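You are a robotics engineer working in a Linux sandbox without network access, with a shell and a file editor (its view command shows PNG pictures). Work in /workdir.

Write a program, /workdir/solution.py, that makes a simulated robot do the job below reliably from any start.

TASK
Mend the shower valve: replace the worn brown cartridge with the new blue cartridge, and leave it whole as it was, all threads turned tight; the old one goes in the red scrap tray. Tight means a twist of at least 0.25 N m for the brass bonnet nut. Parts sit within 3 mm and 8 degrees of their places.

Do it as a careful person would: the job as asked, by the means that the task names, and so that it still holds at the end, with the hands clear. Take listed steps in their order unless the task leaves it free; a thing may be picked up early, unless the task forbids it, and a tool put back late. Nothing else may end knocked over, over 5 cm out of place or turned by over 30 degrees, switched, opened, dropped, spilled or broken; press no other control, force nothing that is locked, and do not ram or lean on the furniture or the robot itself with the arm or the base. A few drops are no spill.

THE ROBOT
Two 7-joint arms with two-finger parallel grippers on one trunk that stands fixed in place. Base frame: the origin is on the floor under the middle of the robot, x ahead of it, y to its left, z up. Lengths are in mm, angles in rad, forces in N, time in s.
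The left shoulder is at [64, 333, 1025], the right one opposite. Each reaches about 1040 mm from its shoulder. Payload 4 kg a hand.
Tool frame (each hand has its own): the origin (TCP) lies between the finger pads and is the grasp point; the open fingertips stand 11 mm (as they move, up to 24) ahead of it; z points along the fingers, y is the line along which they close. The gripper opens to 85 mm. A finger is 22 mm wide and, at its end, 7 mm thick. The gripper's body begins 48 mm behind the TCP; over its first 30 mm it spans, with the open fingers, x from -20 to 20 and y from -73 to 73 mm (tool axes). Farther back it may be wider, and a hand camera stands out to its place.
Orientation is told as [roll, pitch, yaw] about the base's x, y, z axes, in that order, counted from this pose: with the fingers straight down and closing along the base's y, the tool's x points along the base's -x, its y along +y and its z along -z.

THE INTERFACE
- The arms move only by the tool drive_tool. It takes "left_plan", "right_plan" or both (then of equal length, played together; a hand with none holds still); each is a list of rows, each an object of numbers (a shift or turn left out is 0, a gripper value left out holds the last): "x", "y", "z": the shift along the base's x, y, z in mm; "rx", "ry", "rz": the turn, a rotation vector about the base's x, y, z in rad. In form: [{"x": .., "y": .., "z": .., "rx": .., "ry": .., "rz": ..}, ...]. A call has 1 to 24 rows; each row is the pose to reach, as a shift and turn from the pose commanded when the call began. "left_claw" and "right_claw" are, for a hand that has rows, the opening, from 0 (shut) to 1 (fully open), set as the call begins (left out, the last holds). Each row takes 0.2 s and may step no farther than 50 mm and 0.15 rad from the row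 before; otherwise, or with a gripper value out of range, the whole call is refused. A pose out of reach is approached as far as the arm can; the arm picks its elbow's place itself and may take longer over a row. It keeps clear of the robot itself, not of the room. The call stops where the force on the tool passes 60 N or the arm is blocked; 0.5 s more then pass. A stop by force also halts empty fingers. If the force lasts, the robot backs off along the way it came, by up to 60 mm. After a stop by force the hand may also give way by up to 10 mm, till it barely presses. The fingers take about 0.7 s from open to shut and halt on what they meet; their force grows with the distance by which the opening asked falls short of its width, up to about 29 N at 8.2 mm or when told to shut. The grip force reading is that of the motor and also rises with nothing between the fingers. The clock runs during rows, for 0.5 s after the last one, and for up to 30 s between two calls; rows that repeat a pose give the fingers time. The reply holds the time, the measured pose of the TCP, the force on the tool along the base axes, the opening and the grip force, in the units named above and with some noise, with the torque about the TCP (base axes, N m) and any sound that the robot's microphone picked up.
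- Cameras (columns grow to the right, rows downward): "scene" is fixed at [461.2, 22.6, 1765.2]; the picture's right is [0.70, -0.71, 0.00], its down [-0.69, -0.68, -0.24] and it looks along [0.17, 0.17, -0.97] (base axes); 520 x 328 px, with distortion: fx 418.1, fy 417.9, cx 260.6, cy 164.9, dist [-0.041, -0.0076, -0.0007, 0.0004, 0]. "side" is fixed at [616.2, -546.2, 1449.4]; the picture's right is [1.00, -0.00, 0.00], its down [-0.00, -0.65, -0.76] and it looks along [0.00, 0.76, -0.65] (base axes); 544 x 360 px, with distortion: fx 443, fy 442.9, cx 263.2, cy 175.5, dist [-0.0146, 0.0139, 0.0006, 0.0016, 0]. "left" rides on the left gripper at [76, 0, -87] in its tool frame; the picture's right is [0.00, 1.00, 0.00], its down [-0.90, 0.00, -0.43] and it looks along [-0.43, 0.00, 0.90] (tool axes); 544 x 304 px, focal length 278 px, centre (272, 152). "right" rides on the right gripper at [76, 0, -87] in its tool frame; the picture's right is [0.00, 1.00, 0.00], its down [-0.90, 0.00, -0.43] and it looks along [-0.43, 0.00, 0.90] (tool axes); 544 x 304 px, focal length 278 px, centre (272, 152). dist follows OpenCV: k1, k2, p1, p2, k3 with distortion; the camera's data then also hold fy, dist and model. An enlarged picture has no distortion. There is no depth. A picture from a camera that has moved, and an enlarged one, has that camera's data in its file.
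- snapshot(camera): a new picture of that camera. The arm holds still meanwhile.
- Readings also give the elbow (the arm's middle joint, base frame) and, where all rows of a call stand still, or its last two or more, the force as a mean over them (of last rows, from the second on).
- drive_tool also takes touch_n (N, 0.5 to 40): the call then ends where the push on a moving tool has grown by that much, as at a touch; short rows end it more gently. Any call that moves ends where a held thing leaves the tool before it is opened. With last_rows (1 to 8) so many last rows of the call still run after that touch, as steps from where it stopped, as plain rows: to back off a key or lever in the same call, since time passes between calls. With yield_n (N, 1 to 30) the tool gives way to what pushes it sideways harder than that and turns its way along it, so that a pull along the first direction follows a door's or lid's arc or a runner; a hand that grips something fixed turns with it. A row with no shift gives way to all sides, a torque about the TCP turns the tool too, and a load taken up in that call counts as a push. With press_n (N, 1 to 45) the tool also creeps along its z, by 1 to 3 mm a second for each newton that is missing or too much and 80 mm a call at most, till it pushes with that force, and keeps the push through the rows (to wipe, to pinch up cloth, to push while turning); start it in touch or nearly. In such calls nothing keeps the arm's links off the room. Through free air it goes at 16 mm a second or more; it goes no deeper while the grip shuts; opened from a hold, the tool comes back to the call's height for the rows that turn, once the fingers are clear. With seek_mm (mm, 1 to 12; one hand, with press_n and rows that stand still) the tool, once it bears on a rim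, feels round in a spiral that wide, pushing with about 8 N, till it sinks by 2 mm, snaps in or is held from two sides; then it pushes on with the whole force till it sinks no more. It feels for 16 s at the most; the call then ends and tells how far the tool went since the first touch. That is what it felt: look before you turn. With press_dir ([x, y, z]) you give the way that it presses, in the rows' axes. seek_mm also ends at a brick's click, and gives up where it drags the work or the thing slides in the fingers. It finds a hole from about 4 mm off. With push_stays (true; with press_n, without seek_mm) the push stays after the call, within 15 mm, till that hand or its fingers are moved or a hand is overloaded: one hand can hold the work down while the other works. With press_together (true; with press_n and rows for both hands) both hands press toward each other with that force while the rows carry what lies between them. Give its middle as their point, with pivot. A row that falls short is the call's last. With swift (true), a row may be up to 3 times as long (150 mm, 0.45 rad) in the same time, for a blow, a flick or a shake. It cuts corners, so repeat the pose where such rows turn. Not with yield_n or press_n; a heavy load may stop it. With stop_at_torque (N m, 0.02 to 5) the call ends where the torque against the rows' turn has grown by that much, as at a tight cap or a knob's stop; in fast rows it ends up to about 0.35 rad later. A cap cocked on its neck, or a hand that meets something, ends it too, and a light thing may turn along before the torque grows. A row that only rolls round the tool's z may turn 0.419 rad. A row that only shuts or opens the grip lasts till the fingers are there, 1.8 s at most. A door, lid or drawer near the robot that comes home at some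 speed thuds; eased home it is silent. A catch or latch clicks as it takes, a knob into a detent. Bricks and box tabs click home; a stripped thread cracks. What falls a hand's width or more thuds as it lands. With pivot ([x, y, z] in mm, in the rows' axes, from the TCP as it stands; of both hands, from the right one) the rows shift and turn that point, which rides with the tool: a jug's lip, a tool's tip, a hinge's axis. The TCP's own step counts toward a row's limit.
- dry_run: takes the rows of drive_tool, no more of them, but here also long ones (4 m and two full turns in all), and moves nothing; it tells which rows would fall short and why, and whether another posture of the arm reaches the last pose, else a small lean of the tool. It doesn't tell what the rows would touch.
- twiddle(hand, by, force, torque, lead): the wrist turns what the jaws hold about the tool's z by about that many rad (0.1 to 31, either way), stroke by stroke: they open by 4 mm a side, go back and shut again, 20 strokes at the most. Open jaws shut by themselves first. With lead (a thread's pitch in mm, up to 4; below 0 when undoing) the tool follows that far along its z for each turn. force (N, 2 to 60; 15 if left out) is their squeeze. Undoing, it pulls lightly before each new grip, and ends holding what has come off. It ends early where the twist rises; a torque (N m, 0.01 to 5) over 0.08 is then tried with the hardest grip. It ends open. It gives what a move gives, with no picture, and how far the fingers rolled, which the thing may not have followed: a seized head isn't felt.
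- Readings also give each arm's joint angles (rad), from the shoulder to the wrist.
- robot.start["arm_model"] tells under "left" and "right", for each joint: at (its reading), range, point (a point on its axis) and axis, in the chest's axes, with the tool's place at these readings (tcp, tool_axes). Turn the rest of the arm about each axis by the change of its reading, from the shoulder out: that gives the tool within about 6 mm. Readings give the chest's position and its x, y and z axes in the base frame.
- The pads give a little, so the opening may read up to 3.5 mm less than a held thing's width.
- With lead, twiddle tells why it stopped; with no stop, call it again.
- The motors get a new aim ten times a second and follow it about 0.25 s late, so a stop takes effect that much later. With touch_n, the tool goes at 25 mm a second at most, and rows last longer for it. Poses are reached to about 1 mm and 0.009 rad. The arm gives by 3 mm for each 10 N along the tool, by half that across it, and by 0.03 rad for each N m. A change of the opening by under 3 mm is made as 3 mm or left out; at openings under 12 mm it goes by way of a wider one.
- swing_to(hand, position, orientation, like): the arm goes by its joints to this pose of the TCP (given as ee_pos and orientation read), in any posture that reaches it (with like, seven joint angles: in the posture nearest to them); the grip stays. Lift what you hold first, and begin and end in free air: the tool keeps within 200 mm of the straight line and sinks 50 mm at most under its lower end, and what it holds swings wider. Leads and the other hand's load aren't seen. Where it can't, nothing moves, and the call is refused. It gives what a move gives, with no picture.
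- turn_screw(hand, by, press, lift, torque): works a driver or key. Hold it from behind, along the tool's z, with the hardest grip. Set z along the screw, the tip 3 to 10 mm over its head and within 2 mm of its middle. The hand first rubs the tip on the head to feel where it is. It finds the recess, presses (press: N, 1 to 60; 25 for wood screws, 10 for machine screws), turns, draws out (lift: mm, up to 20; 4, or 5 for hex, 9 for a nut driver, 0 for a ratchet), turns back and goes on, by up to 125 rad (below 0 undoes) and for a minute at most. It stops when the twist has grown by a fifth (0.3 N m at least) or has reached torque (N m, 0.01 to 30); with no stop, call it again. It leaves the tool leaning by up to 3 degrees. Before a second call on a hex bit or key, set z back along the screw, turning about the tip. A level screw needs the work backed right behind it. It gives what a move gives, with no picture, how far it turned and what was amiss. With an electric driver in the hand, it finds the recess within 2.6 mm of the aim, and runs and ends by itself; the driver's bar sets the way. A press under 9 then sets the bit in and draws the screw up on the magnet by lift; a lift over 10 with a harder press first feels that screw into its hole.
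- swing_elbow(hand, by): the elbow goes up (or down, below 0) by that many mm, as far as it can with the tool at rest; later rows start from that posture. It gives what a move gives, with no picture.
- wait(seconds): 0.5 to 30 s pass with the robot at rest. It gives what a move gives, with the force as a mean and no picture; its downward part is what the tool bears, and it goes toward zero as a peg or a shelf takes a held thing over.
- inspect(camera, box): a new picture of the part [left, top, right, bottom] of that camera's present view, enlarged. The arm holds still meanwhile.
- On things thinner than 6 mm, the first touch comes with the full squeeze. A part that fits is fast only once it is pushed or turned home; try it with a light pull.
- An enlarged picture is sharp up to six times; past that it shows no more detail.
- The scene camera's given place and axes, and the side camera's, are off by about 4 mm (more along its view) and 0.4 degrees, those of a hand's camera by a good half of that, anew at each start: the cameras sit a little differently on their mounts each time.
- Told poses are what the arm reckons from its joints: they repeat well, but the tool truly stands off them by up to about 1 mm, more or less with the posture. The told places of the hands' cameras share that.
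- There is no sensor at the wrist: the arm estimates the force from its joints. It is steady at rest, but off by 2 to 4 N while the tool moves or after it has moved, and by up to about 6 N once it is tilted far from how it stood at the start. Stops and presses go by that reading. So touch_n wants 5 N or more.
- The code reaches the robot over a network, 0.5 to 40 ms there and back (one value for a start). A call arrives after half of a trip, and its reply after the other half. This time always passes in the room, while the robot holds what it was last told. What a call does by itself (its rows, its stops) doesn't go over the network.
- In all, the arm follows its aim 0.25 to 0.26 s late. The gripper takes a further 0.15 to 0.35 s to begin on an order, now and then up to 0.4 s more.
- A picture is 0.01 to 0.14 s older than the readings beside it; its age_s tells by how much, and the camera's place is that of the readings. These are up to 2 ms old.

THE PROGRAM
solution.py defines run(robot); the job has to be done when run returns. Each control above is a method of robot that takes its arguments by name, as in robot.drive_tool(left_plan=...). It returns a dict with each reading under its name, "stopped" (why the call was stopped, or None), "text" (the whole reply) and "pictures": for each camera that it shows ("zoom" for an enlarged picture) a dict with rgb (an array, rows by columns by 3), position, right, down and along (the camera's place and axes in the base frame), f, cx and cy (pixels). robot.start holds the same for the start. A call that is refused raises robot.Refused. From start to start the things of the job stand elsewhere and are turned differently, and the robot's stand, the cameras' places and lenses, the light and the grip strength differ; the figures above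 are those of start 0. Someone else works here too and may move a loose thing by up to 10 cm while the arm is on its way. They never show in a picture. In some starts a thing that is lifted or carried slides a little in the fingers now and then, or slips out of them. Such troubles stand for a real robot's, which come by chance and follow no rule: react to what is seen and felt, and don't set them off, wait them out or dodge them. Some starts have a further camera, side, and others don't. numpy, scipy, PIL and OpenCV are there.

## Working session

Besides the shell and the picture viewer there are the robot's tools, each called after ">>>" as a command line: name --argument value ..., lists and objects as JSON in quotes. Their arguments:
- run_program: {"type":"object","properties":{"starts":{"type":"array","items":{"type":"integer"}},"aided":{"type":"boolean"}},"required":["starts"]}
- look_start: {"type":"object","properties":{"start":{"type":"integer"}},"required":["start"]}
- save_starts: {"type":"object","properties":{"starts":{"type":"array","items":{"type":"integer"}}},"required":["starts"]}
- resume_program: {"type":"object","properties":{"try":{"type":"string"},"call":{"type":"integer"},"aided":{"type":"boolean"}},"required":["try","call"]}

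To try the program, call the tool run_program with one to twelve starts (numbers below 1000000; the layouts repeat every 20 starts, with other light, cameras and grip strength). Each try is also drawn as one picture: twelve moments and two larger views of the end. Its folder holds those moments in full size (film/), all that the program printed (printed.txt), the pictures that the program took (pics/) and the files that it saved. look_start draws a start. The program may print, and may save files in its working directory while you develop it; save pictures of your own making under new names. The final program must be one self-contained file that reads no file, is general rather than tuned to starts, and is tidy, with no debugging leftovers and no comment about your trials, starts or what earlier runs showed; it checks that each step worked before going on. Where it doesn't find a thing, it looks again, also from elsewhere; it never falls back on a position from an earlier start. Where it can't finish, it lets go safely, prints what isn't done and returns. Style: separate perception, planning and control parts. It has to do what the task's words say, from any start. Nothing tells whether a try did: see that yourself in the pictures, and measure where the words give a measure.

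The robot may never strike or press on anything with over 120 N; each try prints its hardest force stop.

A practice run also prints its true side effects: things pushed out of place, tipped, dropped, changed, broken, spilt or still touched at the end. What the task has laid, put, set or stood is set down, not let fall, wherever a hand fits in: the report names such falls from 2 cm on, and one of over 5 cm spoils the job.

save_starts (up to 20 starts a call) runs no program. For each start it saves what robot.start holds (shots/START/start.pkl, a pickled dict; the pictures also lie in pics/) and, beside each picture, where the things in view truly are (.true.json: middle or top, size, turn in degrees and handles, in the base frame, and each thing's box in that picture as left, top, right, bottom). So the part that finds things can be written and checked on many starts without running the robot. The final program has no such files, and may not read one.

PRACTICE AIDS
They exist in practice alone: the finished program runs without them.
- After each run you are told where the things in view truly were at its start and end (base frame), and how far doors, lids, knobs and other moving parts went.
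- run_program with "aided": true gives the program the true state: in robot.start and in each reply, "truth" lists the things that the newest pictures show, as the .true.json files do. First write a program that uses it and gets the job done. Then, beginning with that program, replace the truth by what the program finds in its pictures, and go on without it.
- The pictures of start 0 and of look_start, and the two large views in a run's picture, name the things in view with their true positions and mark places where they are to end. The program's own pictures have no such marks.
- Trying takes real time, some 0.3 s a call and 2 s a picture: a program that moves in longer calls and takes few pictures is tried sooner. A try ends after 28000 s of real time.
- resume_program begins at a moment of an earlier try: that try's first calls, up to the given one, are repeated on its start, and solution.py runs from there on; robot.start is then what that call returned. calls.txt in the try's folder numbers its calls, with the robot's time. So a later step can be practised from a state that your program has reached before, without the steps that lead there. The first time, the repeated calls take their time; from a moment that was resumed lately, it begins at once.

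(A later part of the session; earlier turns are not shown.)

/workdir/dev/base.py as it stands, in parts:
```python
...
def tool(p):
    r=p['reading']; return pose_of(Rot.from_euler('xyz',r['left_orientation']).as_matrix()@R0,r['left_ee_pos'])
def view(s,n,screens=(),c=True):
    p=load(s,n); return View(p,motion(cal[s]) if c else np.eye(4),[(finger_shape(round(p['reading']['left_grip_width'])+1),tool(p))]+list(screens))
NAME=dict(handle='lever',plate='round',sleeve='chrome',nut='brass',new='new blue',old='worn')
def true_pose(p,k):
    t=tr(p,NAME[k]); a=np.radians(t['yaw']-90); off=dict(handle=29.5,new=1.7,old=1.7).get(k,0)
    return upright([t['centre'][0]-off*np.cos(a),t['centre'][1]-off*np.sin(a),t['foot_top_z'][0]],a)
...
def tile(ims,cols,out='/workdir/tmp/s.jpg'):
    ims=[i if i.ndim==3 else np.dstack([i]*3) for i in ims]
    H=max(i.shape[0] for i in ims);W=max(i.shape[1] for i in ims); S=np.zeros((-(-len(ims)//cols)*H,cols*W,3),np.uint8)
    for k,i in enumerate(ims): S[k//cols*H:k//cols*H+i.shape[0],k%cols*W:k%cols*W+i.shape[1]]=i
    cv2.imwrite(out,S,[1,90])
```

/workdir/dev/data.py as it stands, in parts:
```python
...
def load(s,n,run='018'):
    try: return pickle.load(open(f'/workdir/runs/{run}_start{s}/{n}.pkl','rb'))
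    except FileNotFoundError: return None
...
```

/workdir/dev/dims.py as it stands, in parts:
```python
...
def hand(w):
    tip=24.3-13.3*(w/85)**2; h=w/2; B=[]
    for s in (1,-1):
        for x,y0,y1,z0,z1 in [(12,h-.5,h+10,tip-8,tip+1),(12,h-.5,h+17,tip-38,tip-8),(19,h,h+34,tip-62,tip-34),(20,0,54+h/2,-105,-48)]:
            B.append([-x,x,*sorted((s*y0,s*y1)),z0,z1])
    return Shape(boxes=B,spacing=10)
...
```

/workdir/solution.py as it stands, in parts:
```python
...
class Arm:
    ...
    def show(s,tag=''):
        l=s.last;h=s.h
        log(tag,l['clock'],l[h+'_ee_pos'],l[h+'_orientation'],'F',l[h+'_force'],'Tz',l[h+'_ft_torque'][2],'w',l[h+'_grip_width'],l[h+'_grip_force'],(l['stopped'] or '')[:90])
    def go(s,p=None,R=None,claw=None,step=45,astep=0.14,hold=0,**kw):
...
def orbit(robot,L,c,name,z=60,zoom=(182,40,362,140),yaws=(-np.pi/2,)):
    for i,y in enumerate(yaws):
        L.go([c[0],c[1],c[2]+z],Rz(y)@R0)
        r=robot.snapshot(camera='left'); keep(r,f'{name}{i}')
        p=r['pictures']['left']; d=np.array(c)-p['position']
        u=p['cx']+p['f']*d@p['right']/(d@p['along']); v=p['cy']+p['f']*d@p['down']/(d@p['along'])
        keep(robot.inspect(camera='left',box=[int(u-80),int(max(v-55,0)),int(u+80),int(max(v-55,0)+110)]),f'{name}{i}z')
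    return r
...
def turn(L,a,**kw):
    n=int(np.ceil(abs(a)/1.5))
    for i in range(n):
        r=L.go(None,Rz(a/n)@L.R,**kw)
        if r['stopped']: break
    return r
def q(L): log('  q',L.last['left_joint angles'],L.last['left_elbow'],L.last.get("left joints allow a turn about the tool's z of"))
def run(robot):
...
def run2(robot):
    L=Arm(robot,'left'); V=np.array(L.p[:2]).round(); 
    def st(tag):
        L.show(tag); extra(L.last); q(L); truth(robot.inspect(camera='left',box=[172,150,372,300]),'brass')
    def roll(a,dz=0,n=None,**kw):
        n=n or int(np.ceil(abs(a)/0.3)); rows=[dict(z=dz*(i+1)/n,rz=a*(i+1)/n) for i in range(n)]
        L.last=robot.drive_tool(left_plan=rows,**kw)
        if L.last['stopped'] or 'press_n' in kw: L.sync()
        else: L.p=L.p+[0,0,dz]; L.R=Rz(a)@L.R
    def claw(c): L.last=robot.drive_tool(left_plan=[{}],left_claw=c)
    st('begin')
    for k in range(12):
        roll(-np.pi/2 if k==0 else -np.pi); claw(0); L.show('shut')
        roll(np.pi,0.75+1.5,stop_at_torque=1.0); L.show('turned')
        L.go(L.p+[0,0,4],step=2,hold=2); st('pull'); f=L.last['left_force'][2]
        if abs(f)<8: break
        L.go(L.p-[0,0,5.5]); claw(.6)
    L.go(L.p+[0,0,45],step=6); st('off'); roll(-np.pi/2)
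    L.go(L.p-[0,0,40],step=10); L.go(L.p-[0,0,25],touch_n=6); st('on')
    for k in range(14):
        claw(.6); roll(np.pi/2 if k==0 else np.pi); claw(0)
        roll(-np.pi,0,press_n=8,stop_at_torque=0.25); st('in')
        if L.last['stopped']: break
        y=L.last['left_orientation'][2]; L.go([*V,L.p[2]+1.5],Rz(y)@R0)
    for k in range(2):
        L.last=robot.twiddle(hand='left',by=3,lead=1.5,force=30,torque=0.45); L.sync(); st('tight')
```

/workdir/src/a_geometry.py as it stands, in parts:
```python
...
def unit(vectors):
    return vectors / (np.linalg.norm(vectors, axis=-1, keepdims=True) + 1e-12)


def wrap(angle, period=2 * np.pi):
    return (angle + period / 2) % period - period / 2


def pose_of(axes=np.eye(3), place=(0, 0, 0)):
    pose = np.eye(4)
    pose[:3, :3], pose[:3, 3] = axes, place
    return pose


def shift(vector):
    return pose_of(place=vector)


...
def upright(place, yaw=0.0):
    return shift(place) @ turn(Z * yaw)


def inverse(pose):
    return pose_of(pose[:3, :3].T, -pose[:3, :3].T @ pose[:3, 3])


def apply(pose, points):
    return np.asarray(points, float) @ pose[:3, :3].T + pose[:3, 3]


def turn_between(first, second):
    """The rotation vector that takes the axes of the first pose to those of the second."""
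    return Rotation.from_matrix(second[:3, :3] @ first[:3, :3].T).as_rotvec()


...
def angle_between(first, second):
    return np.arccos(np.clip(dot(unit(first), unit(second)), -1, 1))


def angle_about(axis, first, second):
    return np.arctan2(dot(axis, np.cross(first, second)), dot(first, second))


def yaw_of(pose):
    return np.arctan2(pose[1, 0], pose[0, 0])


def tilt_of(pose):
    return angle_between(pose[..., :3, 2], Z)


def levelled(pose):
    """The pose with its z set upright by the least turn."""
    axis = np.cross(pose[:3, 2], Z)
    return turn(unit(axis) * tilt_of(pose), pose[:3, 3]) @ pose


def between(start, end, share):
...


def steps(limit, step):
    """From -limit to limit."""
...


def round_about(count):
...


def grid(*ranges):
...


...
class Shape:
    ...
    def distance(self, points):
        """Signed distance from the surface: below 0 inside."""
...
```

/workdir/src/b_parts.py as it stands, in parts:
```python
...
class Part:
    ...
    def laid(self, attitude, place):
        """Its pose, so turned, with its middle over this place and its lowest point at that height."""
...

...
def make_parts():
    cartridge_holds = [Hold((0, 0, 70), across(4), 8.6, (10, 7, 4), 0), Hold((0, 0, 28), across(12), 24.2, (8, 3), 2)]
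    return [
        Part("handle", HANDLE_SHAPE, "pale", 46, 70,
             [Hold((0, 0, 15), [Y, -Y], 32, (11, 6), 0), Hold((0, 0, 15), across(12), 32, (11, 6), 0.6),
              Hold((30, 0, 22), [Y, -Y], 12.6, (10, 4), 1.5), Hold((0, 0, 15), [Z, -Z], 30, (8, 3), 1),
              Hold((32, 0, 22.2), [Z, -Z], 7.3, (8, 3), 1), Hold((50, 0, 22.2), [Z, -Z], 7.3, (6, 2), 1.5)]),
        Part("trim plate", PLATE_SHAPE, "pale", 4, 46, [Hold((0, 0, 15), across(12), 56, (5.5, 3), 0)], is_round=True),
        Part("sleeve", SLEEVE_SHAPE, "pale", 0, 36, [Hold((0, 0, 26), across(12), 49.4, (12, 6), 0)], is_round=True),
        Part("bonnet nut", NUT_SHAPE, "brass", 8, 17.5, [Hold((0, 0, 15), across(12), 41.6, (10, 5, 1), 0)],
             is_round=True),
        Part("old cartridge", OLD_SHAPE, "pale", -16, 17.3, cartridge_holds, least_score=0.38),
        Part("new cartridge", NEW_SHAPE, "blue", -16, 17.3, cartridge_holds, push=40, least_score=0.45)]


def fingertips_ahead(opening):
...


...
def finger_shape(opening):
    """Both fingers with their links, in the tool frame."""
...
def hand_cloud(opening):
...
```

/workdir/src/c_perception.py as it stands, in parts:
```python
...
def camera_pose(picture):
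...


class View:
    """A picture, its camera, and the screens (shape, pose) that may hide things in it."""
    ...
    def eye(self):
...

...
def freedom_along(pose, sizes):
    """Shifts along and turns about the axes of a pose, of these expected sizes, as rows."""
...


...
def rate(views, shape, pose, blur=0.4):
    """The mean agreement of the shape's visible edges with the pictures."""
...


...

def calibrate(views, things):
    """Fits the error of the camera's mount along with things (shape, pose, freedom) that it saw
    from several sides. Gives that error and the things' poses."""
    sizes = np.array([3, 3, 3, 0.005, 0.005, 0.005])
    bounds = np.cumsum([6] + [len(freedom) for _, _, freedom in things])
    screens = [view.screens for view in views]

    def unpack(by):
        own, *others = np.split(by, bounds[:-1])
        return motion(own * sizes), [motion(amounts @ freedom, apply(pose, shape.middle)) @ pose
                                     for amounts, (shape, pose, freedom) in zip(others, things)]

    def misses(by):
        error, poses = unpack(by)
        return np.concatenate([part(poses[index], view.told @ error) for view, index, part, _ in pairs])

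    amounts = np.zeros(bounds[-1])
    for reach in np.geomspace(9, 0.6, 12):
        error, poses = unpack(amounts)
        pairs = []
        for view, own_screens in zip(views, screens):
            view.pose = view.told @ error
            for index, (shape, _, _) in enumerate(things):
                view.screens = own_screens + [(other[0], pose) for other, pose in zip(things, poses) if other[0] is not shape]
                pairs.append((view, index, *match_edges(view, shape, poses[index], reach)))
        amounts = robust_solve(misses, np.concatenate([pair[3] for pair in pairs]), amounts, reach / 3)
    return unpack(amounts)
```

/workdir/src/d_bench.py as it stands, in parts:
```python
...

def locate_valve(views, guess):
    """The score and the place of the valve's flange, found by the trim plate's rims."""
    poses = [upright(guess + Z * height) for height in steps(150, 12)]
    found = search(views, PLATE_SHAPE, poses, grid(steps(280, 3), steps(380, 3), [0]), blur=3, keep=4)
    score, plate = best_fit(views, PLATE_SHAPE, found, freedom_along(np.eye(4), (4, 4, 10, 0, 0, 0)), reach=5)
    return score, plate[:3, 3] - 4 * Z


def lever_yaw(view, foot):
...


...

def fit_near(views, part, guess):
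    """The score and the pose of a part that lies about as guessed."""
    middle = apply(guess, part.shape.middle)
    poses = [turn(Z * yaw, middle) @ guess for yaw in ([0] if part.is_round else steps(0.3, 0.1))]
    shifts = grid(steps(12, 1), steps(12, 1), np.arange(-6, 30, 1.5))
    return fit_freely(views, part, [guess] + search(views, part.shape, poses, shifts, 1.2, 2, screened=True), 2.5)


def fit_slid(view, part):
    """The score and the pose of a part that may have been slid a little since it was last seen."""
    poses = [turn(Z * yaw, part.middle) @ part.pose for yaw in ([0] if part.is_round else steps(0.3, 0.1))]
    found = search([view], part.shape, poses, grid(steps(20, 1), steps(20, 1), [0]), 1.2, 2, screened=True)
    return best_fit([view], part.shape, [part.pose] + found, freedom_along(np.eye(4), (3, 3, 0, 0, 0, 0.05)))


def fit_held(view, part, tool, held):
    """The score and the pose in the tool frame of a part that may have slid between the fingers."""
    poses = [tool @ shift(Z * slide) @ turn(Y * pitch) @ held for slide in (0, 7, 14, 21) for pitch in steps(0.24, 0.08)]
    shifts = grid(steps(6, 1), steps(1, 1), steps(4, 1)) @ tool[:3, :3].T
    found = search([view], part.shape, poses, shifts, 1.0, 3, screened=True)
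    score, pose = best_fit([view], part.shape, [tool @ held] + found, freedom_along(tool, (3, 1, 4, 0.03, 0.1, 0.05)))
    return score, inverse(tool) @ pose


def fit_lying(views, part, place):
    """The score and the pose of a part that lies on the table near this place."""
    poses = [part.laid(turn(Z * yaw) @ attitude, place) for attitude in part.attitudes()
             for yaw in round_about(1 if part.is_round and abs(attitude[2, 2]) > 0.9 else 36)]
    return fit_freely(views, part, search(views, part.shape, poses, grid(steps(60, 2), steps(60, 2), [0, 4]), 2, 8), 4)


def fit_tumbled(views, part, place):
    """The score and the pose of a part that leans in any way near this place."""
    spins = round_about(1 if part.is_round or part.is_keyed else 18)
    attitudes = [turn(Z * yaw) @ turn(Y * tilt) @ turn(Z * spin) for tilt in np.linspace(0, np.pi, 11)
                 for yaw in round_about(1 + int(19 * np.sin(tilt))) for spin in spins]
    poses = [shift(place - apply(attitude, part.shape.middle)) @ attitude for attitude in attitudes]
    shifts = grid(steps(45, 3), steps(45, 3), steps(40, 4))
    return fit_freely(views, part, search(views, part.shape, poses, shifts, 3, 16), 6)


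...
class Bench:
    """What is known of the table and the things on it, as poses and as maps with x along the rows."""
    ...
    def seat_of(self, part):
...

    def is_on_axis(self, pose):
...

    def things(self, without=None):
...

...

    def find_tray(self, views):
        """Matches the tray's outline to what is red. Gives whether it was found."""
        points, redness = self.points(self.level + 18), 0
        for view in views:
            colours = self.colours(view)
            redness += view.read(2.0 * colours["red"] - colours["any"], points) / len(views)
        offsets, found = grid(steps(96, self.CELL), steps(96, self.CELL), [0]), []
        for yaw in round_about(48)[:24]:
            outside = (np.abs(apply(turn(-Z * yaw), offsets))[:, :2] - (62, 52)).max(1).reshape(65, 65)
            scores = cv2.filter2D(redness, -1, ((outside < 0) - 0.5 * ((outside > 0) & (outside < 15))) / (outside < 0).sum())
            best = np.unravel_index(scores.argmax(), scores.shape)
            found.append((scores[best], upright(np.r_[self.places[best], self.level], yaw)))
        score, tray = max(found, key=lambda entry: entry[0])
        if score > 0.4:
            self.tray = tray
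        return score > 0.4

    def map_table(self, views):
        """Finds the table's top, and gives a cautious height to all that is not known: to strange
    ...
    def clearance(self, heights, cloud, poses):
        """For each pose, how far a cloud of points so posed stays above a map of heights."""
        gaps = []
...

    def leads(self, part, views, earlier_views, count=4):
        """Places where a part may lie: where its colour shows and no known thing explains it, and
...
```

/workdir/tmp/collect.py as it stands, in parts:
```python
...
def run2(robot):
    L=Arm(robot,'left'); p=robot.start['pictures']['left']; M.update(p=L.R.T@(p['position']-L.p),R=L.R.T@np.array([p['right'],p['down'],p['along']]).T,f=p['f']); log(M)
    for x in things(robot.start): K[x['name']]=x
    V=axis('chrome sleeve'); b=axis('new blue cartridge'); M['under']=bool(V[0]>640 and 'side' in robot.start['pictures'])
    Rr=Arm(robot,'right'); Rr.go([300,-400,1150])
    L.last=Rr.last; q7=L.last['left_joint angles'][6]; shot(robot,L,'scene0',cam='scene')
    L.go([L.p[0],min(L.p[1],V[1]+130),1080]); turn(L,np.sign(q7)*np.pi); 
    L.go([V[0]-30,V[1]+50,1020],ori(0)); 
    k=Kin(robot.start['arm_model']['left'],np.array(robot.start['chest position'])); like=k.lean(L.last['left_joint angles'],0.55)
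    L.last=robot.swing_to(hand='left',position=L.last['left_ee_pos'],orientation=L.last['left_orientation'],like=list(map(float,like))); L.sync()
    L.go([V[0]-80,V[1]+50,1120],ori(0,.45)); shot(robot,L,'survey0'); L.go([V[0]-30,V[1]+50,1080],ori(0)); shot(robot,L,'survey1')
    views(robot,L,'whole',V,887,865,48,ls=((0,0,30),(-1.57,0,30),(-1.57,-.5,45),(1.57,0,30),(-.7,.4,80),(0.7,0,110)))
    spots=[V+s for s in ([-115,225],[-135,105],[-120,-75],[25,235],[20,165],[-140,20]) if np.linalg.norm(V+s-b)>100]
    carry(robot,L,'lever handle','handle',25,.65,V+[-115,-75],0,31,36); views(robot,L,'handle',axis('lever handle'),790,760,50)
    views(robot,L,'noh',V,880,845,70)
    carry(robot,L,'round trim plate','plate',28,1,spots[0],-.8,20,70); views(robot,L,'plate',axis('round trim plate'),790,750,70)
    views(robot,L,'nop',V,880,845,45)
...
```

```bash
cd /workdir && python3 - <<'E'
s=open('src/d_bench.py').read()
s=s.replace("freedom_along(tool, (3, 1, 4, 0.03, 0.1, 0.05))","freedom_along(tool, (3, 1, 4, 0.02, 0.1, 0.02))")
open('src/d_bench.py','w').write(s)
E
cat > src/e_plan.py <<'E'
from d_bench import *  # dev
# ======================================================================================
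# Planning: postures, grips, places and routes
# ======================================================================================

DOWN = pose_of(np.diag([1.0, -1, -1]))  # the fingers down, the camera on the side away from the robot

# The pose is the tool's in the part's frame; backoff is the way from there to just clear of the part.
Grip = namedtuple("Grip", "pose width opening backoff cost")


class Kinematics:
    """The left arm's geometry, with its elbow leant inwards, away from what stands beside the robot."""

    SWIVEL = 0.55

    def __init__(self, model, chest):
        self.angles, self.axes = np.array(model["at"]), unit(np.array(model["axis"]))
        self.points = np.array(model["point"]) + chest
        self.tool = pose_of(np.array(model["tool_axes"]).T, np.array(model["tcp"]) + chest)
        self.shoulder = self.points[1]
        corners = [*self.points[[1, 3, 5]], self.tool[:3, 3]]
        self.upper_arm, self.forearm, self.hand = np.linalg.norm(np.diff(corners, axis=0), axis=1)

    def elbow_axes(self, wrist):
        """The way from the shoulder to the wrist, and upwards and inwards square to it."""
        outwards = unit(wrist - self.shoulder)
        inwards = unit(np.cross(outwards, Z))
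        return outwards, np.cross(inwards, outwards), inwards

    def posture(self, tools):
        """For tool poses: the wrist's place, and the angles of its three joints."""
        pointing = tools[..., :3, 2]
        wrist = tools[..., :3, 3] - self.hand * pointing
        outwards, upwards, inwards = self.elbow_axes(wrist)
        span = np.linalg.norm(wrist - self.shoulder, axis=-1, keepdims=True)
        along = (span ** 2 + self.upper_arm ** 2 - self.forearm ** 2) / (2 * span)
        aside = np.sqrt(np.maximum(self.upper_arm ** 2 - along ** 2, 1))
        upper_arm = along * outwards + aside * (np.cos(self.SWIVEL) * upwards + np.sin(self.SWIVEL) * inwards)
        forearm = unit(wrist - self.shoulder - upper_arm)
        hinge = unit(np.cross(forearm, pointing))
        return (wrist, angle_about(forearm, unit(np.cross(upper_arm, forearm)), hinge),
                angle_between(forearm, pointing), angle_about(pointing, -hinge, tools[..., :3, 1]))

    def twist(self, tools):
        return self.posture(tools)[3]

    def strain(self, tools):
        """How awkward each tool pose is, also a little higher up; infinite where it is out of reach."""
        strains = []
        for raised in (tools, shift(40 * Z) @ tools):
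            wrist, roll, bend, twist = self.posture(raised)
            slack = self.upper_arm + self.forearm - np.linalg.norm(wrist - self.shoulder, axis=-1)
            lean = angle_between(raised[..., :3, 2], -Z)
            possible = ((slack > 12) & (slack < 460) & (wrist[..., 0] > self.shoulder[0] + 100) & (lean < 1.15)
                        & (np.abs(roll) < 2.4) & (bend > 0.35) & (bend < 1.92) & (np.abs(twist) < 2.55))
            strain = (1.2 * lean + 0.06 * twist ** 2 + (np.maximum(50 - slack, 0) / 30) ** 2
                      + 4 * np.maximum(bend - 1.7, 0))
            strains.append(np.where(possible, strain, np.inf))
        return np.maximum(*strains)

    def forward(self, angles):
        """The tool's pose, the joints' points and the Jacobian (m and rad) at these joint angles."""
        moved, points, axes = np.eye(4), [], []
        for point, axis, change in zip(self.points, self.axes, angles - self.angles):
            points.append(apply(moved, point))
            axes.append(moved[:3, :3] @ axis)
            moved = moved @ turn(axis * change, point)
        tool = moved @ self.tool
        return tool, points, np.hstack([np.cross(axes, tool[:3, 3] - points) / 1000, axes]).T

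    def swivel(self, angles):
        points = self.forward(angles)[1]
        _, upwards, inwards = self.elbow_axes(points[5])
        return np.arctan2((points[3] - self.shoulder) @ inwards, (points[3] - self.shoulder) @ upwards)

    def with_elbow_in(self, angles):
        """Joint angles for the same tool pose with the elbow leant inwards."""
        wanted = self.forward(angles)[0]
        for _ in range(80):
            tool, _, jacobian = self.forward(angles)
            idle = np.linalg.svd(jacobian)[2][-1]
            gain = (self.swivel(angles + 1e-3 * idle) - self.swivel(angles)) / 1e-3
            drift = np.r_[(wanted - tool)[:3, 3] / 1000, turn_between(tool, wanted)]
            angles = (angles + np.linalg.pinv(jacobian) @ drift
                      + idle * np.clip((self.SWIVEL - self.swivel(angles)) / gain, -0.05, 0.05))
        return angles


@functools.lru_cache(maxsize=None)
def grips_of(part):
    """All grips in which the hand touches the part with its pads alone."""
    grips = []
    for hold in part.holds:
        width, opening = round(hold.width), round(min(hold.width + 22, FULL_OPENING))
        for axis, pitch, depth in itertools.product(hold.axes, round_about(24), hold.depths):
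            pointing = apply(turn(axis * pitch), -Z if abs(axis[2]) < 0.5 else Y)
            tips = hold.centre + pointing * depth
            pose = pose_of(np.column_stack([np.cross(axis, pointing), axis, pointing]),
                           tips - pointing * fingertips_ahead(width))
            backoff = ((tips - part.shape.points) @ pointing).max() + 12
            moments = [(width + 3, 0, 0.3), (opening, 0, 2), (opening, backoff / 2, 2)]
            if all(part.shape.distance(apply(pose @ shift(-back * Z), finger_shape(gap).cloud)).min() > least
                   for gap, back, least in moments):
                grips.append(Grip(pose, width, opening, backoff, hold.cost + 0.05 * (hold.depths[0] - depth)))
    return grips


def survey_poses(valve_place):
    """Two tool poses from which the camera sees all the table round the valve."""
    return [shift(valve_place + offset) @ turn(-Y * pitch) @ DOWN
            for offset, pitch in (((-60, -70, 310), 0.45), ((-40, 100, 330), 0.2))]


class Planner:
    """Choices are lists of (pose, cost)."""

    def __init__(self, kinematics, bench, mount):
        self.kinematics, self.bench, self.mount = kinematics, bench, mount

    def costs(self, part, grips, poses):
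        """For each grip and each pose of the part: how hard it is to hold it there."""
        tools = np.array(poses)[None] @ np.array([grip.pose for grip in grips])[:, None]
        costs, heights = self.kinematics.strain(tools), self.bench.heights(part)
        for width, opening in {(grip.width, grip.opening) for grip in grips}:
            chosen = np.isfinite(costs) & np.array([grip.width == width for grip in grips])[:, None]
            if chosen.any():
                cloud = np.concatenate([finger_shape(width).cloud, hand_cloud(opening)])
                gaps = self.bench.clearance(heights, cloud, tools[chosen])
                costs[chosen] += np.where(gaps > 1, 0.2 * np.maximum(3 - gaps, 0), np.inf)
        return costs

    def takings(self, part, shunned):
        """The grips of a part and their costs where it lies; those that failed before cost more."""
        grips = grips_of(part)
        extra = [grip.cost + sum(np.allclose(grip.pose[:3, :3], other.pose[:3, :3]) for other in shunned)
                 for grip in grips]
        return grips, self.costs(part, grips, [part.pose])[:, 0] + extra

    def grip_for(self, part, choices, shunned):
        """The best grip to bring a part straight to one of the choices, or None."""
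        grips, taking = self.takings(part, shunned)
        order = np.argsort(taking)[:100]
        poses, extra = zip(*choices)
        totals = taking[order] + (self.costs(part, [grips[index] for index in order], poses) + extra).min(1)
        return grips[order[totals.argmin()]] if np.isfinite(totals.min()) else None

    def detour_for(self, part, shunned):
        """A grip and choices on the table that bring a part nearer to standing upright, or None."""
        attitudes = [(attitude, 0) for attitude in part.attitudes()]
        if not part.is_keyed:
            attitudes += [(turn(axis * 0.4), 1) for axis in (X, -X, Y)]
        choices = self.spots(part, attitudes, count=2, room=50)
        if not choices:
            return None
        poses, extra = (np.array(column) for column in zip(*choices))
        grips, taking = self.takings(part, shunned)
        holding = self.costs(part, grips, poses)
        regrips = holding + np.array([grip.cost for grip in grips])[:, None] + 4
        rest = np.where(tilt_of(poses) < 0.5, extra, np.inf)
        for _ in range(2):
            rest = np.minimum(rest, extra + (regrips + (holding + rest).min(1, keepdims=True)).min(0))
        totals = taking + (holding + rest).min(1)
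        return (grips[totals.argmin()], list(zip(poses, rest))) if np.isfinite(totals.min()) else None

    def placing(self, part, grip, choices):
        """The best of the choices for a part that is in this grip, or None."""
        if not choices:
            return None
        poses, extra = zip(*choices)
        totals = self.costs(part, [grip], poses)[0] + extra
        return poses[totals.argmin()] if np.isfinite(totals.min()) else None

    def seats(self, part):
        yaws = round_about(12) if part.is_round else [0]
        return [(self.bench.seat_of(part) @ turn(Z * yaw), 0.8 * (yaw != 0)) for yaw in yaws]

    def tray_spots(self, part):
        attitudes = [(np.eye(4), 0)] + [(attitude, 1) for attitude in part.attitudes()[1:]]
        spots = [(attitude, cost + np.hypot(x, y) / 40, apply(self.bench.tray, (x, y, TRAY_FLOOR)))
                 for attitude, cost in attitudes for x, y in grid(steps(24, 24), steps(16, 16)) if not cost or x == y == 0]
        return [(part.laid(turn(Z * yaw) @ attitude, place), cost)
                for attitude, cost, place in spots for yaw in round_about(12)]

    def spots(self, part, attitudes=((np.eye(4), 0),), count=3, room=35):
        """Free places on the table: near the valve, with room for the fingers, away from the edge."""
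        bench, radius = self.bench, part.shape.radius
        free = bench.table & (bench.heights(part) < bench.level + 1)
        to_things, to_edge = (ndimage.distance_transform_edt(mask) * bench.CELL - radius for mask in (free, bench.table))
        tools = np.tile(DOWN, (*free.shape, 1, 1))
        tools[..., :3, 3] = bench.points(bench.level + 40)
        costs = (np.linalg.norm(bench.places - bench.valve[:2, 3], axis=2) / 150 + np.maximum(room - to_things, 0) / 15
                 + np.maximum(70 - to_edge, 0) / 50 + np.where(to_things > 6, self.kinematics.strain(tools), np.inf))
        choices, least = [], costs.min()
        for _ in range(count):
            cell = np.unravel_index(costs.argmin(), costs.shape)
            if np.isfinite(costs[cell]):
                place = np.r_[bench.places[cell], bench.level]
                choices += [(part.laid(turn(Z * yaw) @ attitude, place), costs[cell] - least + cost)
                            for attitude, cost in attitudes for yaw in round_about(12)]
                costs[np.linalg.norm(bench.places - place[:2], axis=2) < 70] = np.inf
        return choices

    def looks(self, point, count, start, distance=180, margin=25):
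        """Tool poses that show a point to the camera from sides that differ."""
        sideways = unit(np.cross(point - self.kinematics.shoulder, Z))
        options = list(itertools.product((0, 0.25, 0.5, 0.75), round_about(12), (0, 35, 70, 120)))
        tools = np.array([shift(point) @ turn(sideways * lean) @ turn(Z * yaw) @ DOWN
                          @ shift(-apply(self.mount, (distance + further) * Z)) for lean, yaw, further in options])
        gaps = self.bench.clearance(self.bench.heights(widen=12), hand_cloud(FULL_OPENING), tools)
        costs = np.where(gaps > margin, 0.5 * self.kinematics.strain(tools) + np.array(options)[:, 2] / 100, np.inf)
        sights, twists = unit((tools @ self.mount)[:, :3, 3] - point), self.kinematics.twist(tools)
        chosen, novelty, twist = [], np.full(len(tools), 0.7), self.kinematics.twist(start)
        while len(chosen) < count and np.isfinite(costs.min()):
            best = np.argmin(costs + 0.1 * np.abs(twists - twist) - 3 * novelty)
            chosen.append(tools[best])
            novelty, twist = np.minimum(novelty, angle_between(sights, sights[best])), twists[best]
        return chosen[:1] + sorted(chosen[1:], key=self.kinematics.twist)

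    def route(self, start, end, cloud, margin, pace):
        """Poses from start to end that keep a cloud in the tool frame clear of all below it."""
        poses = self.line(self.kinematics, start, end, pace)
        gaps = self.bench.clearance(self.bench.heights(widen=15), cloud, poses)
        poses[:, 2, 3] = np.maximum(poses[:, 2, 3], ndimage.maximum_filter1d(poses[:, 2, 3] + margin - gaps, 3))
        return [*poses, end]

    @staticmethod
    def line(kinematics, start, end, pace):
        """Poses on the straight line, which turn the wrist the way that keeps it within its range."""
        twists = kinematics.twist(np.array([start, end]))
        plain = [pose @ turn(-Z * twist) for pose, twist in zip((start, end), twists)]
        angle = np.linalg.norm(turn_between(*plain)) + np.ptp(twists)
        count = 2 + int(max(np.linalg.norm((end - start)[:3, 3]) / pace, angle / 0.13))
        return np.array([between(*plain, share) @ turn(Z * np.interp(share, (0, 1), twists))
                         for share in np.linspace(0, 1, count)])
E
cat > src/f_control.py <<'E'
from e_plan import *  # dev
# ======================================================================================
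# Control: the arm and its camera
# ======================================================================================


class Mishap(Exception):
    """A step went wrong, and may be tried again."""


class Slip(Mishap):
    """The part left the fingers."""


class Unfinished(Exception):
    """The job cannot go on."""


class Arm:
    ROWS_PER_CALL = 20

    def __init__(self, robot, hand):
        self.robot, self.hand, self.reply = robot, hand, robot.start

    def read(self, name):
        return np.array(self.reply[f"{self.hand}_{name}"], float)

    @property
    def pose(self):
        axes = Rotation.from_euler("xyz", self.read("orientation")).as_matrix() @ np.diag([-1, 1, -1])
        return pose_of(axes, self.read("ee_pos"))

    @property
    def opening(self):
        return float(self.read("grip_width"))

    def call(self, control, **arguments):
        """Runs a control and gives why it stopped, if it did."""
        self.reply = getattr(self.robot, control)(**arguments)
        stopped = self.reply["stopped"]
        if stopped and "left the tool" in stopped:
            raise Slip("the part slipped out of the fingers")
        return stopped

    def drive(self, rows, opening=None, **options):
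        """Rows are shifts and turns, six numbers each, from the pose last commanded."""
        options[f"{self.hand}_plan"] = [dict(zip(("x", "y", "z", "rx", "ry", "rz"), map(float, row))) for row in rows]
        if opening is not None:
            options[f"{self.hand}_claw"] = opening / FULL_OPENING
        return self.call("drive_tool", **options)

    def follow(self, poses, pace=40, **options):
        """Goes through the poses at so many mm a row at most, and comes to rest."""
        path = [self.pose]
        for pose in poses:
            last = path[-1]
            length = max(np.linalg.norm((pose - last)[:3, 3]) / pace, np.linalg.norm(turn_between(last, pose)) / 0.135)
            count = int(np.ceil(length - 0.05))
            path += [between(last, pose, (index + 1) / count) for index in range(count)]
        path = path[1:] + [poses[-1]]
        for first in range(0, len(path), self.ROWS_PER_CALL):
            base = path[first - 1] if first else self.pose
            rows = [np.r_[(pose - base)[:3, 3], turn_between(base, pose)] for pose in path[first:][:self.ROWS_PER_CALL]]
            stopped = self.drive(rows, **options)
            if stopped:
                return stopped
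        return None

    def nudge(self, vector, pace=5, **options):
        """Shifts the commanded pose, so that a load on the tool stays as it is."""
        return self.follow([shift(vector) @ self.pose], pace, **options)

    def roll(self, angle, rise=0.0, **options):
        """Turns the tool, pointing down, about the vertical."""
        shares = np.linspace(0, 1, 2 + int(abs(angle) / 0.3))[1:]
        return self.drive([np.r_[share * rise * Z, share * angle * Z] for share in shares], **options)

    def set_opening(self, opening):
        self.drive([np.zeros(6)], opening)

    def swing(self, like):
        """Takes the posture nearest to these joint angles, for the same tool pose."""
        try:
            self.call("swing_to", hand=self.hand, position=self.read("ee_pos").tolist(),
                      orientation=self.read("orientation").tolist(), like=like.tolist())
        except self.robot.Refused:
            print("The arm keeps its posture.")


class Camera:
    """The camera on an arm's hand."""

    def __init__(self, arm):
        self.arm, self.first = arm, arm.robot.start["pictures"][arm.hand]
        self.mount = inverse(arm.pose) @ camera_pose(self.first)
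        self.error = np.eye(4)

    def tool_of(self, view):
        return view.told @ inverse(self.mount)

    def view_of(self, picture, screens):
        view = View(picture, self.error, screens)
        view.screens.append((finger_shape(round(self.arm.opening) + 1), self.tool_of(view)))
        return view

    def wide(self, screens=()):
        return self.view_of(self.arm.robot.snapshot(camera=self.arm.hand)["pictures"][self.arm.hand], screens)

    def close(self, point, radius, screens=()):
        """An enlarged view of what lies within a radius of a point."""
        local = apply(inverse(self.arm.pose @ self.mount @ self.error), point)
        size, scale = np.array(self.first["rgb"].shape[1::-1]), self.first["f"] / max(local[2], 30)
        half = size / 2 * np.clip(2 * radius * scale / size[1], 1 / 6, 1)
        centre = np.clip((self.first["cx"], self.first["cy"]) + local[:2] * scale, half, size - half)
        box = np.r_[centre - half, centre + half].astype(int).tolist()
        return self.view_of(self.arm.robot.inspect(camera=self.arm.hand, box=box)["pictures"]["zoom"], screens)
E
cat > src/g_job.py <<'E'
from f_control import *  # dev
# ======================================================================================
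# The job
# ======================================================================================

TIGHTENING_TORQUE = 0.45
ATTEMPTS = 8


class Lookout:
    """Takes the camera to where it sees things, and keeps the bench up to date."""

    def __init__(self, arm, kinematics, parts):
        self.arm, self.kinematics, self.camera = arm, kinematics, Camera(arm)
        self.bench = self.planner = self.views = None
        self.parts = parts

    def travel(self, pose, opening=FULL_OPENING):
        """Moves the empty hand."""
        start = self.arm.pose
        if self.bench is None or self.bench.ground is None:
            poses = list(Planner.line(self.kinematics, start, pose, 35))
        else:
            poses = self.planner.route(start, pose, hand_cloud(FULL_OPENING), margin=25, pace=35)
        stopped = self.arm.follow(poses, opening=opening)
        if stopped:
            raise Mishap(f"the hand was stopped on its way: {stopped}")

    def lean_elbow(self):
        angles = self.arm.read("joint angles")
        if abs(self.kinematics.swivel(angles) - Kinematics.SWIVEL) > 0.25:
            self.arm.swing(self.kinematics.with_elbow_in(angles))

    def overview(self, place):
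        views = []
        for pose in survey_poses(place):
            self.travel(pose)
            views.append(self.camera.wide())
        self.lean_elbow()
        return views

    def find_valve(self):
        """Finds the valve, and calibrates the camera on it."""
        in_reach = self.kinematics.shoulder + (480, -170, -215)
        self.arm.follow([pose_of(self.arm.pose[:3, :3], in_reach + (-100, 50, 300))])
        self.arm.follow([turn(Z * self.arm.read("joint angles")[6] * share, self.arm.pose[:3, 3]) @ self.arm.pose
                         for share in (0.5, 1)])
        self.lean_elbow()
        for offset in ((0, 0, 0), (-60, 30, 0), (100, 0, 0), (0, -250, 0)):
            score, place = locate_valve(self.overview(in_reach + offset), in_reach + offset)
            if score > 0.4 and self.measure_valve(place):
                return
        raise Unfinished("the valve was not found")

    def measure_valve(self, place):
        handle, plate, sleeve = outer = self.parts[:3]
        view = self.camera.close(place + handle.seat * Z, 85)
        self.bench = Bench(upright(place, lever_yaw(view, place + handle.seat * Z)), self.parts)
        self.planner = Planner(self.kinematics, self.bench, self.camera.mount)
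        for part in outer:
            part.pose = self.bench.seat_of(part)
        self.survey()
        views = self.views_of(place + 55 * Z, 55, count=5)
        sizes = [(5, 5, 5, 0.01, 0.01, 0.05), (5, 5, 5, 0, 0, 0), (5, 5, 5, 0, 0, 0)]
        error, poses = calibrate(views, [(part.shape, part.pose, freedom_along(np.eye(4), size))
                                         for part, size in zip(outer, sizes)])
        if min(rate(views, part.shape, pose) for part, pose in zip(outer[:2], poses)) < 0.45:
            self.bench = None
            return False
        self.camera.error = error
        flange = (poses[1][:3, 3] - plate.seat * Z + poses[2][:3, 3] - sleeve.seat * Z) / 2
        self.bench.valve = upright(flange, yaw_of(poses[0]))
        for part in self.parts[:5]:
            part.pose = self.bench.seat_of(part)
        return True

    def survey(self):
        self.views = self.overview(self.bench.valve[:3, 3])
        self.bench.find_tray(self.views)
        self.bench.map_table(self.views)

    def views_of(self, point, radius, count=2, screens=(), **options):
        views = []
        for pose in self.planner.looks(point, count, self.arm.pose, **options):
            self.travel(pose)
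            views.append(self.camera.close(point, radius, screens))
        return views

    def examine(self, part, guess):
        """Looks for a part about where it is thought to be. Gives whether it is there."""
        part.pose = guess
        views = self.views_of(part.middle, part.shape.radius + 12, screens=self.bench.things(part))
        score, pose = fit_near(views, part, guess) if views else (0, None)
        part.pose = pose if score > part.least_score else None
        return part.pose is not None

    def find(self, part, earlier_views):
        """Searches the table for a part."""
        for _ in range(2):
            for lead in self.bench.leads(part, self.views, earlier_views):
                views = self.views_of(lead, 80, screens=self.bench.things(part), distance=230, margin=70)
                for fit, place in ((fit_lying, np.r_[lead[:2], self.bench.level]), (fit_tumbled, lead + 15 * Z)):
                    score, pose = fit(views, part, place) if views else (0, None)
                    if score > part.least_score and self.examine(part, pose):
                        self.bench.map_table(self.views)
                        return
            self.survey()
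        raise Unfinished(f"the {part.name} was not found")


class Fitter:
    """Moves the parts. While one is in the hand, its pose on the bench is None."""

    def __init__(self, arm, lookout, nut):
        self.arm, self.lookout, self.nut = arm, lookout, nut
        self.camera, self.bench, self.planner = lookout.camera, lookout.bench, lookout.planner
        self.grip = self.held = None

    # ---- Where parts are to go: for each place, the choices and whether the part is there

    def on_table(self, part):
        return tilt_of(part.pose) < 0.1 and abs(part.pose[2, 3] - self.bench.level) < 5

    def in_tray(self, part):
        if self.bench.tray is None:
            return False
        points = apply(inverse(self.bench.tray) @ part.pose, part.shape.points)
        return np.all(np.abs(points.mean(0)[:2]) < (48, 38)) and points[:, 2].min() < TRAY_FLOOR + 5

    def on_seat(self, part):
        miss = inverse(self.bench.seat_of(part)) @ part.pose
        return (np.hypot(*miss[:2, 3]) < 2 and abs(miss[2, 3]) < 1.6 and tilt_of(miss) < 0.08
                and (part.is_round or abs(yaw_of(miss)) < (0.2 if part.is_keyed else 0.11)))

    def park(self, part):
        self.move(part, self.planner.spots, self.on_table)

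    def scrap(self, part):
        self.move(part, self.tray_spots, self.in_tray)

    def mount(self, part):
        self.move(part, self.planner.seats, self.on_seat)

    def tray_spots(self, part):
        if self.bench.tray is None:
            raise Mishap("the tray was not seen")
        return self.planner.tray_spots(part)

    def move(self, part, choices_for, is_there):
        """Moves a part till the camera shows it where it is to be."""
        shunned, earlier_views = [], None
        for _ in range(ATTEMPTS):
            try:
                self.lookout.survey()
                if part.pose is None:
                    self.lookout.find(part, earlier_views or self.lookout.views)
                earlier_views = self.lookout.views
                if not is_there(part):
                    self.transfer(part, choices_for, shunned)
            except Mishap as mishap:
                print(f"With the {part.name}: {mishap}.")
                self.recover(part)
            if part.pose is not None and is_there(part):
                return
        raise Unfinished(f"the {part.name} could not be brought to its place")

    def transfer(self, part, choices_for, shunned):
        choices = self.take(part, choices_for, shunned)
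        self.lift(part)
        target = self.planner.placing(part, self.grip._replace(pose=inverse(self.held)), choices)
        if target is None:
            raise Mishap("it lies too awkwardly in the hand")
        self.carry(part, target)
        if self.bench.is_on_axis(target):
            self.insert(part, target)
        else:
            self.set_down(part, target)
        left_at = self.release()
        if part is self.nut and self.bench.is_on_axis(target):
            self.tighten()
            left_at = target
        self.lookout.examine(part, levelled(left_at) if tilt_of(left_at) < 0.5 else left_at)

    def recover(self, part):
        """Frees the hand safely after a mishap, and looks for the part."""
        guess = part.pose
        if self.held is not None:
            guess = self.put_aside(part) if self.is_holding() else self.arm.pose @ self.held
            if self.held is not None and self.bench.is_on_axis(guess):
                guess = pose_of(guess[:3, :3], self.bench.seat_of(part)[:3, 3])
            self.held = None
        self.arm.set_opening(min(self.arm.opening + 14, FULL_OPENING))
        self.arm.nudge(-45 * self.arm.pose[:3, 2], touch_n=20)
        if guess is not None:
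            self.lookout.examine(part, guess)

    def put_aside(self, part):
        """Sets the held part down on the table as it hangs, and gives its pose there."""
        try:
            self.raise_clear(part)
            attitude = pose_of((self.arm.pose @ self.held)[:3, :3])
            target = self.planner.placing(part, self.grip._replace(pose=inverse(self.held)),
                                          self.planner.spots(part, [(attitude, 0)]))
            if target is not None:
                self.carry(part, target)
            self.lower_to_touch(200)
        except Mishap as mishap:
            print(f"With the {part.name}: {mishap}.")
        return self.release()

    # ---- Taking

    def take(self, part, choices_for, shunned):
        """Grips a part, and gives the choices of where to bring it in that grip."""
        for _ in range(5):
            choices = choices_for(part)
            grip = self.planner.grip_for(part, choices, shunned) if choices else None
            if grip is None:
                grip, choices = self.planner.detour_for(part, shunned) or (None, None)
            if grip is None:
                raise Mishap("the hand finds no way to it")
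            self.lookout.travel(part.pose @ grip.pose @ shift(-grip.backoff * Z), grip.opening)
            if self.lies_still(part):
                break
        shunned.append(grip)
        self.grip, wanted = grip, part.pose @ grip.pose
        if part is self.nut and self.bench.is_on_axis(part.pose):
            self.unscrew()
            return choices
        if self.arm.follow([wanted @ shift(-grip.backoff * Z), wanted], pace=8, touch_n=10):
            raise Mishap("the fingers met something on their way")
        self.arm.set_opening(0)
        if not self.is_holding():
            raise Mishap("the fingers did not close on it as they should")
        self.held, part.pose = inverse(grip.pose), None
        return choices

    def lies_still(self, part):
        """Looks at a part again from over it. Gives whether it is where it was last seen."""
        score, pose = fit_slid(self.camera.close(part.middle, part.shape.radius + 15, self.bench.things(part)), part)
        if score < part.least_score - 0.05:
            part.pose = None
            raise Mishap("it is no longer where it was")
        moved = np.abs(apply(pose, part.shape.points) - apply(part.pose, part.shape.points)).max()
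        part.pose = pose
        return moved < 2.5

    def is_holding(self):
        return -4.5 < self.arm.opening - self.grip.width < 3.5

    def check_hold(self, part):
        """Measures how the part lies in the hand."""
        if not self.is_holding():
            raise Slip("it is no longer between the fingers")
        view = self.camera.close(apply(self.arm.pose @ self.held, part.shape.middle), part.shape.radius + 8)
        score, held = fit_held(view, part, self.camera.tool_of(view), self.held)
        if score < part.least_score - 0.1:
            raise Mishap("the camera does not show how it lies in the hand")
        self.held = held

    # ---- Carrying

    def gap_below(self, part, pose):
        return self.bench.clearance(self.bench.heights(), part.solid, [pose])[0]

    def raise_clear(self, part):
        """Draws the held part straight up till it is clear of all under it. Gives whether it had to."""
        missing = 14 - self.gap_below(part, self.arm.pose @ self.held)
        if missing > 4 and self.arm.nudge(missing * Z):
            raise Mishap("it does not come free")
        return missing > 4

    def lift(self, part):
        while self.raise_clear(part):
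            self.check_hold(part)

    def carry(self, part, target):
        """Brings the held part to just over where it is to go."""
        above = shift((14 - min(self.gap_below(part, target), 0)) * Z) @ target
        cloud = np.concatenate([hand_cloud(self.grip.width), apply(self.held, part.solid)])
        stopped = self.arm.follow(self.planner.route(self.arm.pose, above @ inverse(self.held), cloud, 14, 25), 25)
        if stopped:
            raise Mishap(f"the hand was stopped on its way: {stopped}")
        self.check_hold(part)

    # ---- Setting down and fitting

    def foot(self):
        return (self.arm.pose @ self.held)[:3, 3]

    def lower_to_touch(self, depth, force=6):
        """Lowers the hand by so much at most, slowly at the end. Gives whether it touched."""
        touched = depth > 14 and self.arm.nudge((12 - depth) * Z, touch_n=force)
        return bool(touched or self.arm.nudge(-min(depth, 12) * Z, pace=2, touch_n=force))

    def set_down(self, part, target):
        if self.bench.tray is not None and np.hypot(*(target - self.bench.tray)[:2, 3]) < 60:
            before = self.bench.tray
            if self.bench.find_tray([self.camera.wide()]) and np.hypot(*(before - self.bench.tray)[:2, 3]) > 12:
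                target = shift((self.bench.tray - before)[:3, 3]) @ target
                self.carry(part, target)
        self.arm.follow([shift(10 * Z) @ target @ inverse(self.held)], pace=8, touch_n=8)
        if not self.lower_to_touch(18) or abs(self.foot()[2] - target[2, 3]) > 6:
            raise Mishap("it did not come to rest where it should")

    def insert(self, part, target):
        home = target[2, 3] + (THREAD_LENGTH if part is self.nut else 0)
        for _ in range(3):
            self.line_up(part, target)
            if self.slide_home(part, home):
                return
            self.lift(part)
        raise Mishap("it does not go onto the valve")

    def line_up(self, part, target):
        """Brings the part's foot over the valve's axis. The arm heeds small shifts best while it moves."""
        self.arm.follow([shift((self.foot()[2] - target[2, 3]) * Z) @ target @ inverse(self.held)])
        for gap in (10, 8, 6, 4.5, 3, 2):
            miss = np.r_[target[:2, 3], self.bench.valve[2, 3] + part.entry + gap] - self.foot()
            if self.arm.nudge(miss, touch_n=8):
                return

    def slide_home(self, part, home):
        """Lowers the part to its seat, feeling for the way where it sticks. Gives whether it got there."""
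        def is_home():
            self.lower_to_touch(self.foot()[2] - home + 4)
            is_inside = self.foot()[2] < self.bench.valve[2, 3] + part.entry - 3
            if part.push and is_inside:
                self.arm.nudge((home - self.foot()[2] - part.push / 3) * Z, pace=3, touch_n=part.push)
            return self.foot()[2] < home + 1.5

        if is_home():
            return True
        self.arm.nudge(2 * Z)
        self.arm.drive([np.zeros(6)] * 4, press_n=12, press_dir=[0, 0, -1], seek_mm=3)
        for swing in (0, 0.07, -0.14, 0.21, -0.28):
            if swing:
                self.arm.nudge(3 * Z)
                self.arm.follow([turn(Z * swing, self.foot()) @ self.arm.pose], stop_at_torque=0.2)
            if is_home():
                return True
        return False

    def release(self):
        """Opens the hand, backs off and gives the pose in which the part was left."""
        pose, self.held = self.arm.pose @ self.held, None
        self.arm.set_opening(self.grip.opening)
        self.arm.nudge(-self.grip.backoff * self.arm.pose[:3, 2], pace=10)
        return pose

    # ---- The bonnet nut

    def around_nut(self):
        """Brings the open fingers round the nut, with the wrist in the middle of its range."""
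        height = self.nut.seat + THREAD_LENGTH + 5 + fingertips_ahead(self.grip.width)
        poses = [self.bench.valve @ upright(height * Z, yaw) @ DOWN for yaw in round_about(12)]
        pose = min(poses, key=lambda option: abs(self.lookout.kinematics.twist(option)))
        if self.arm.pose[2, 3] > pose[2, 3] + 15:
            self.lookout.travel(shift(35 * Z) @ pose, self.grip.opening)
        if self.arm.follow([pose], pace=8, opening=self.grip.opening, touch_n=10):
            raise Mishap("the fingers met something on their way")
        return pose

    def unscrew(self):
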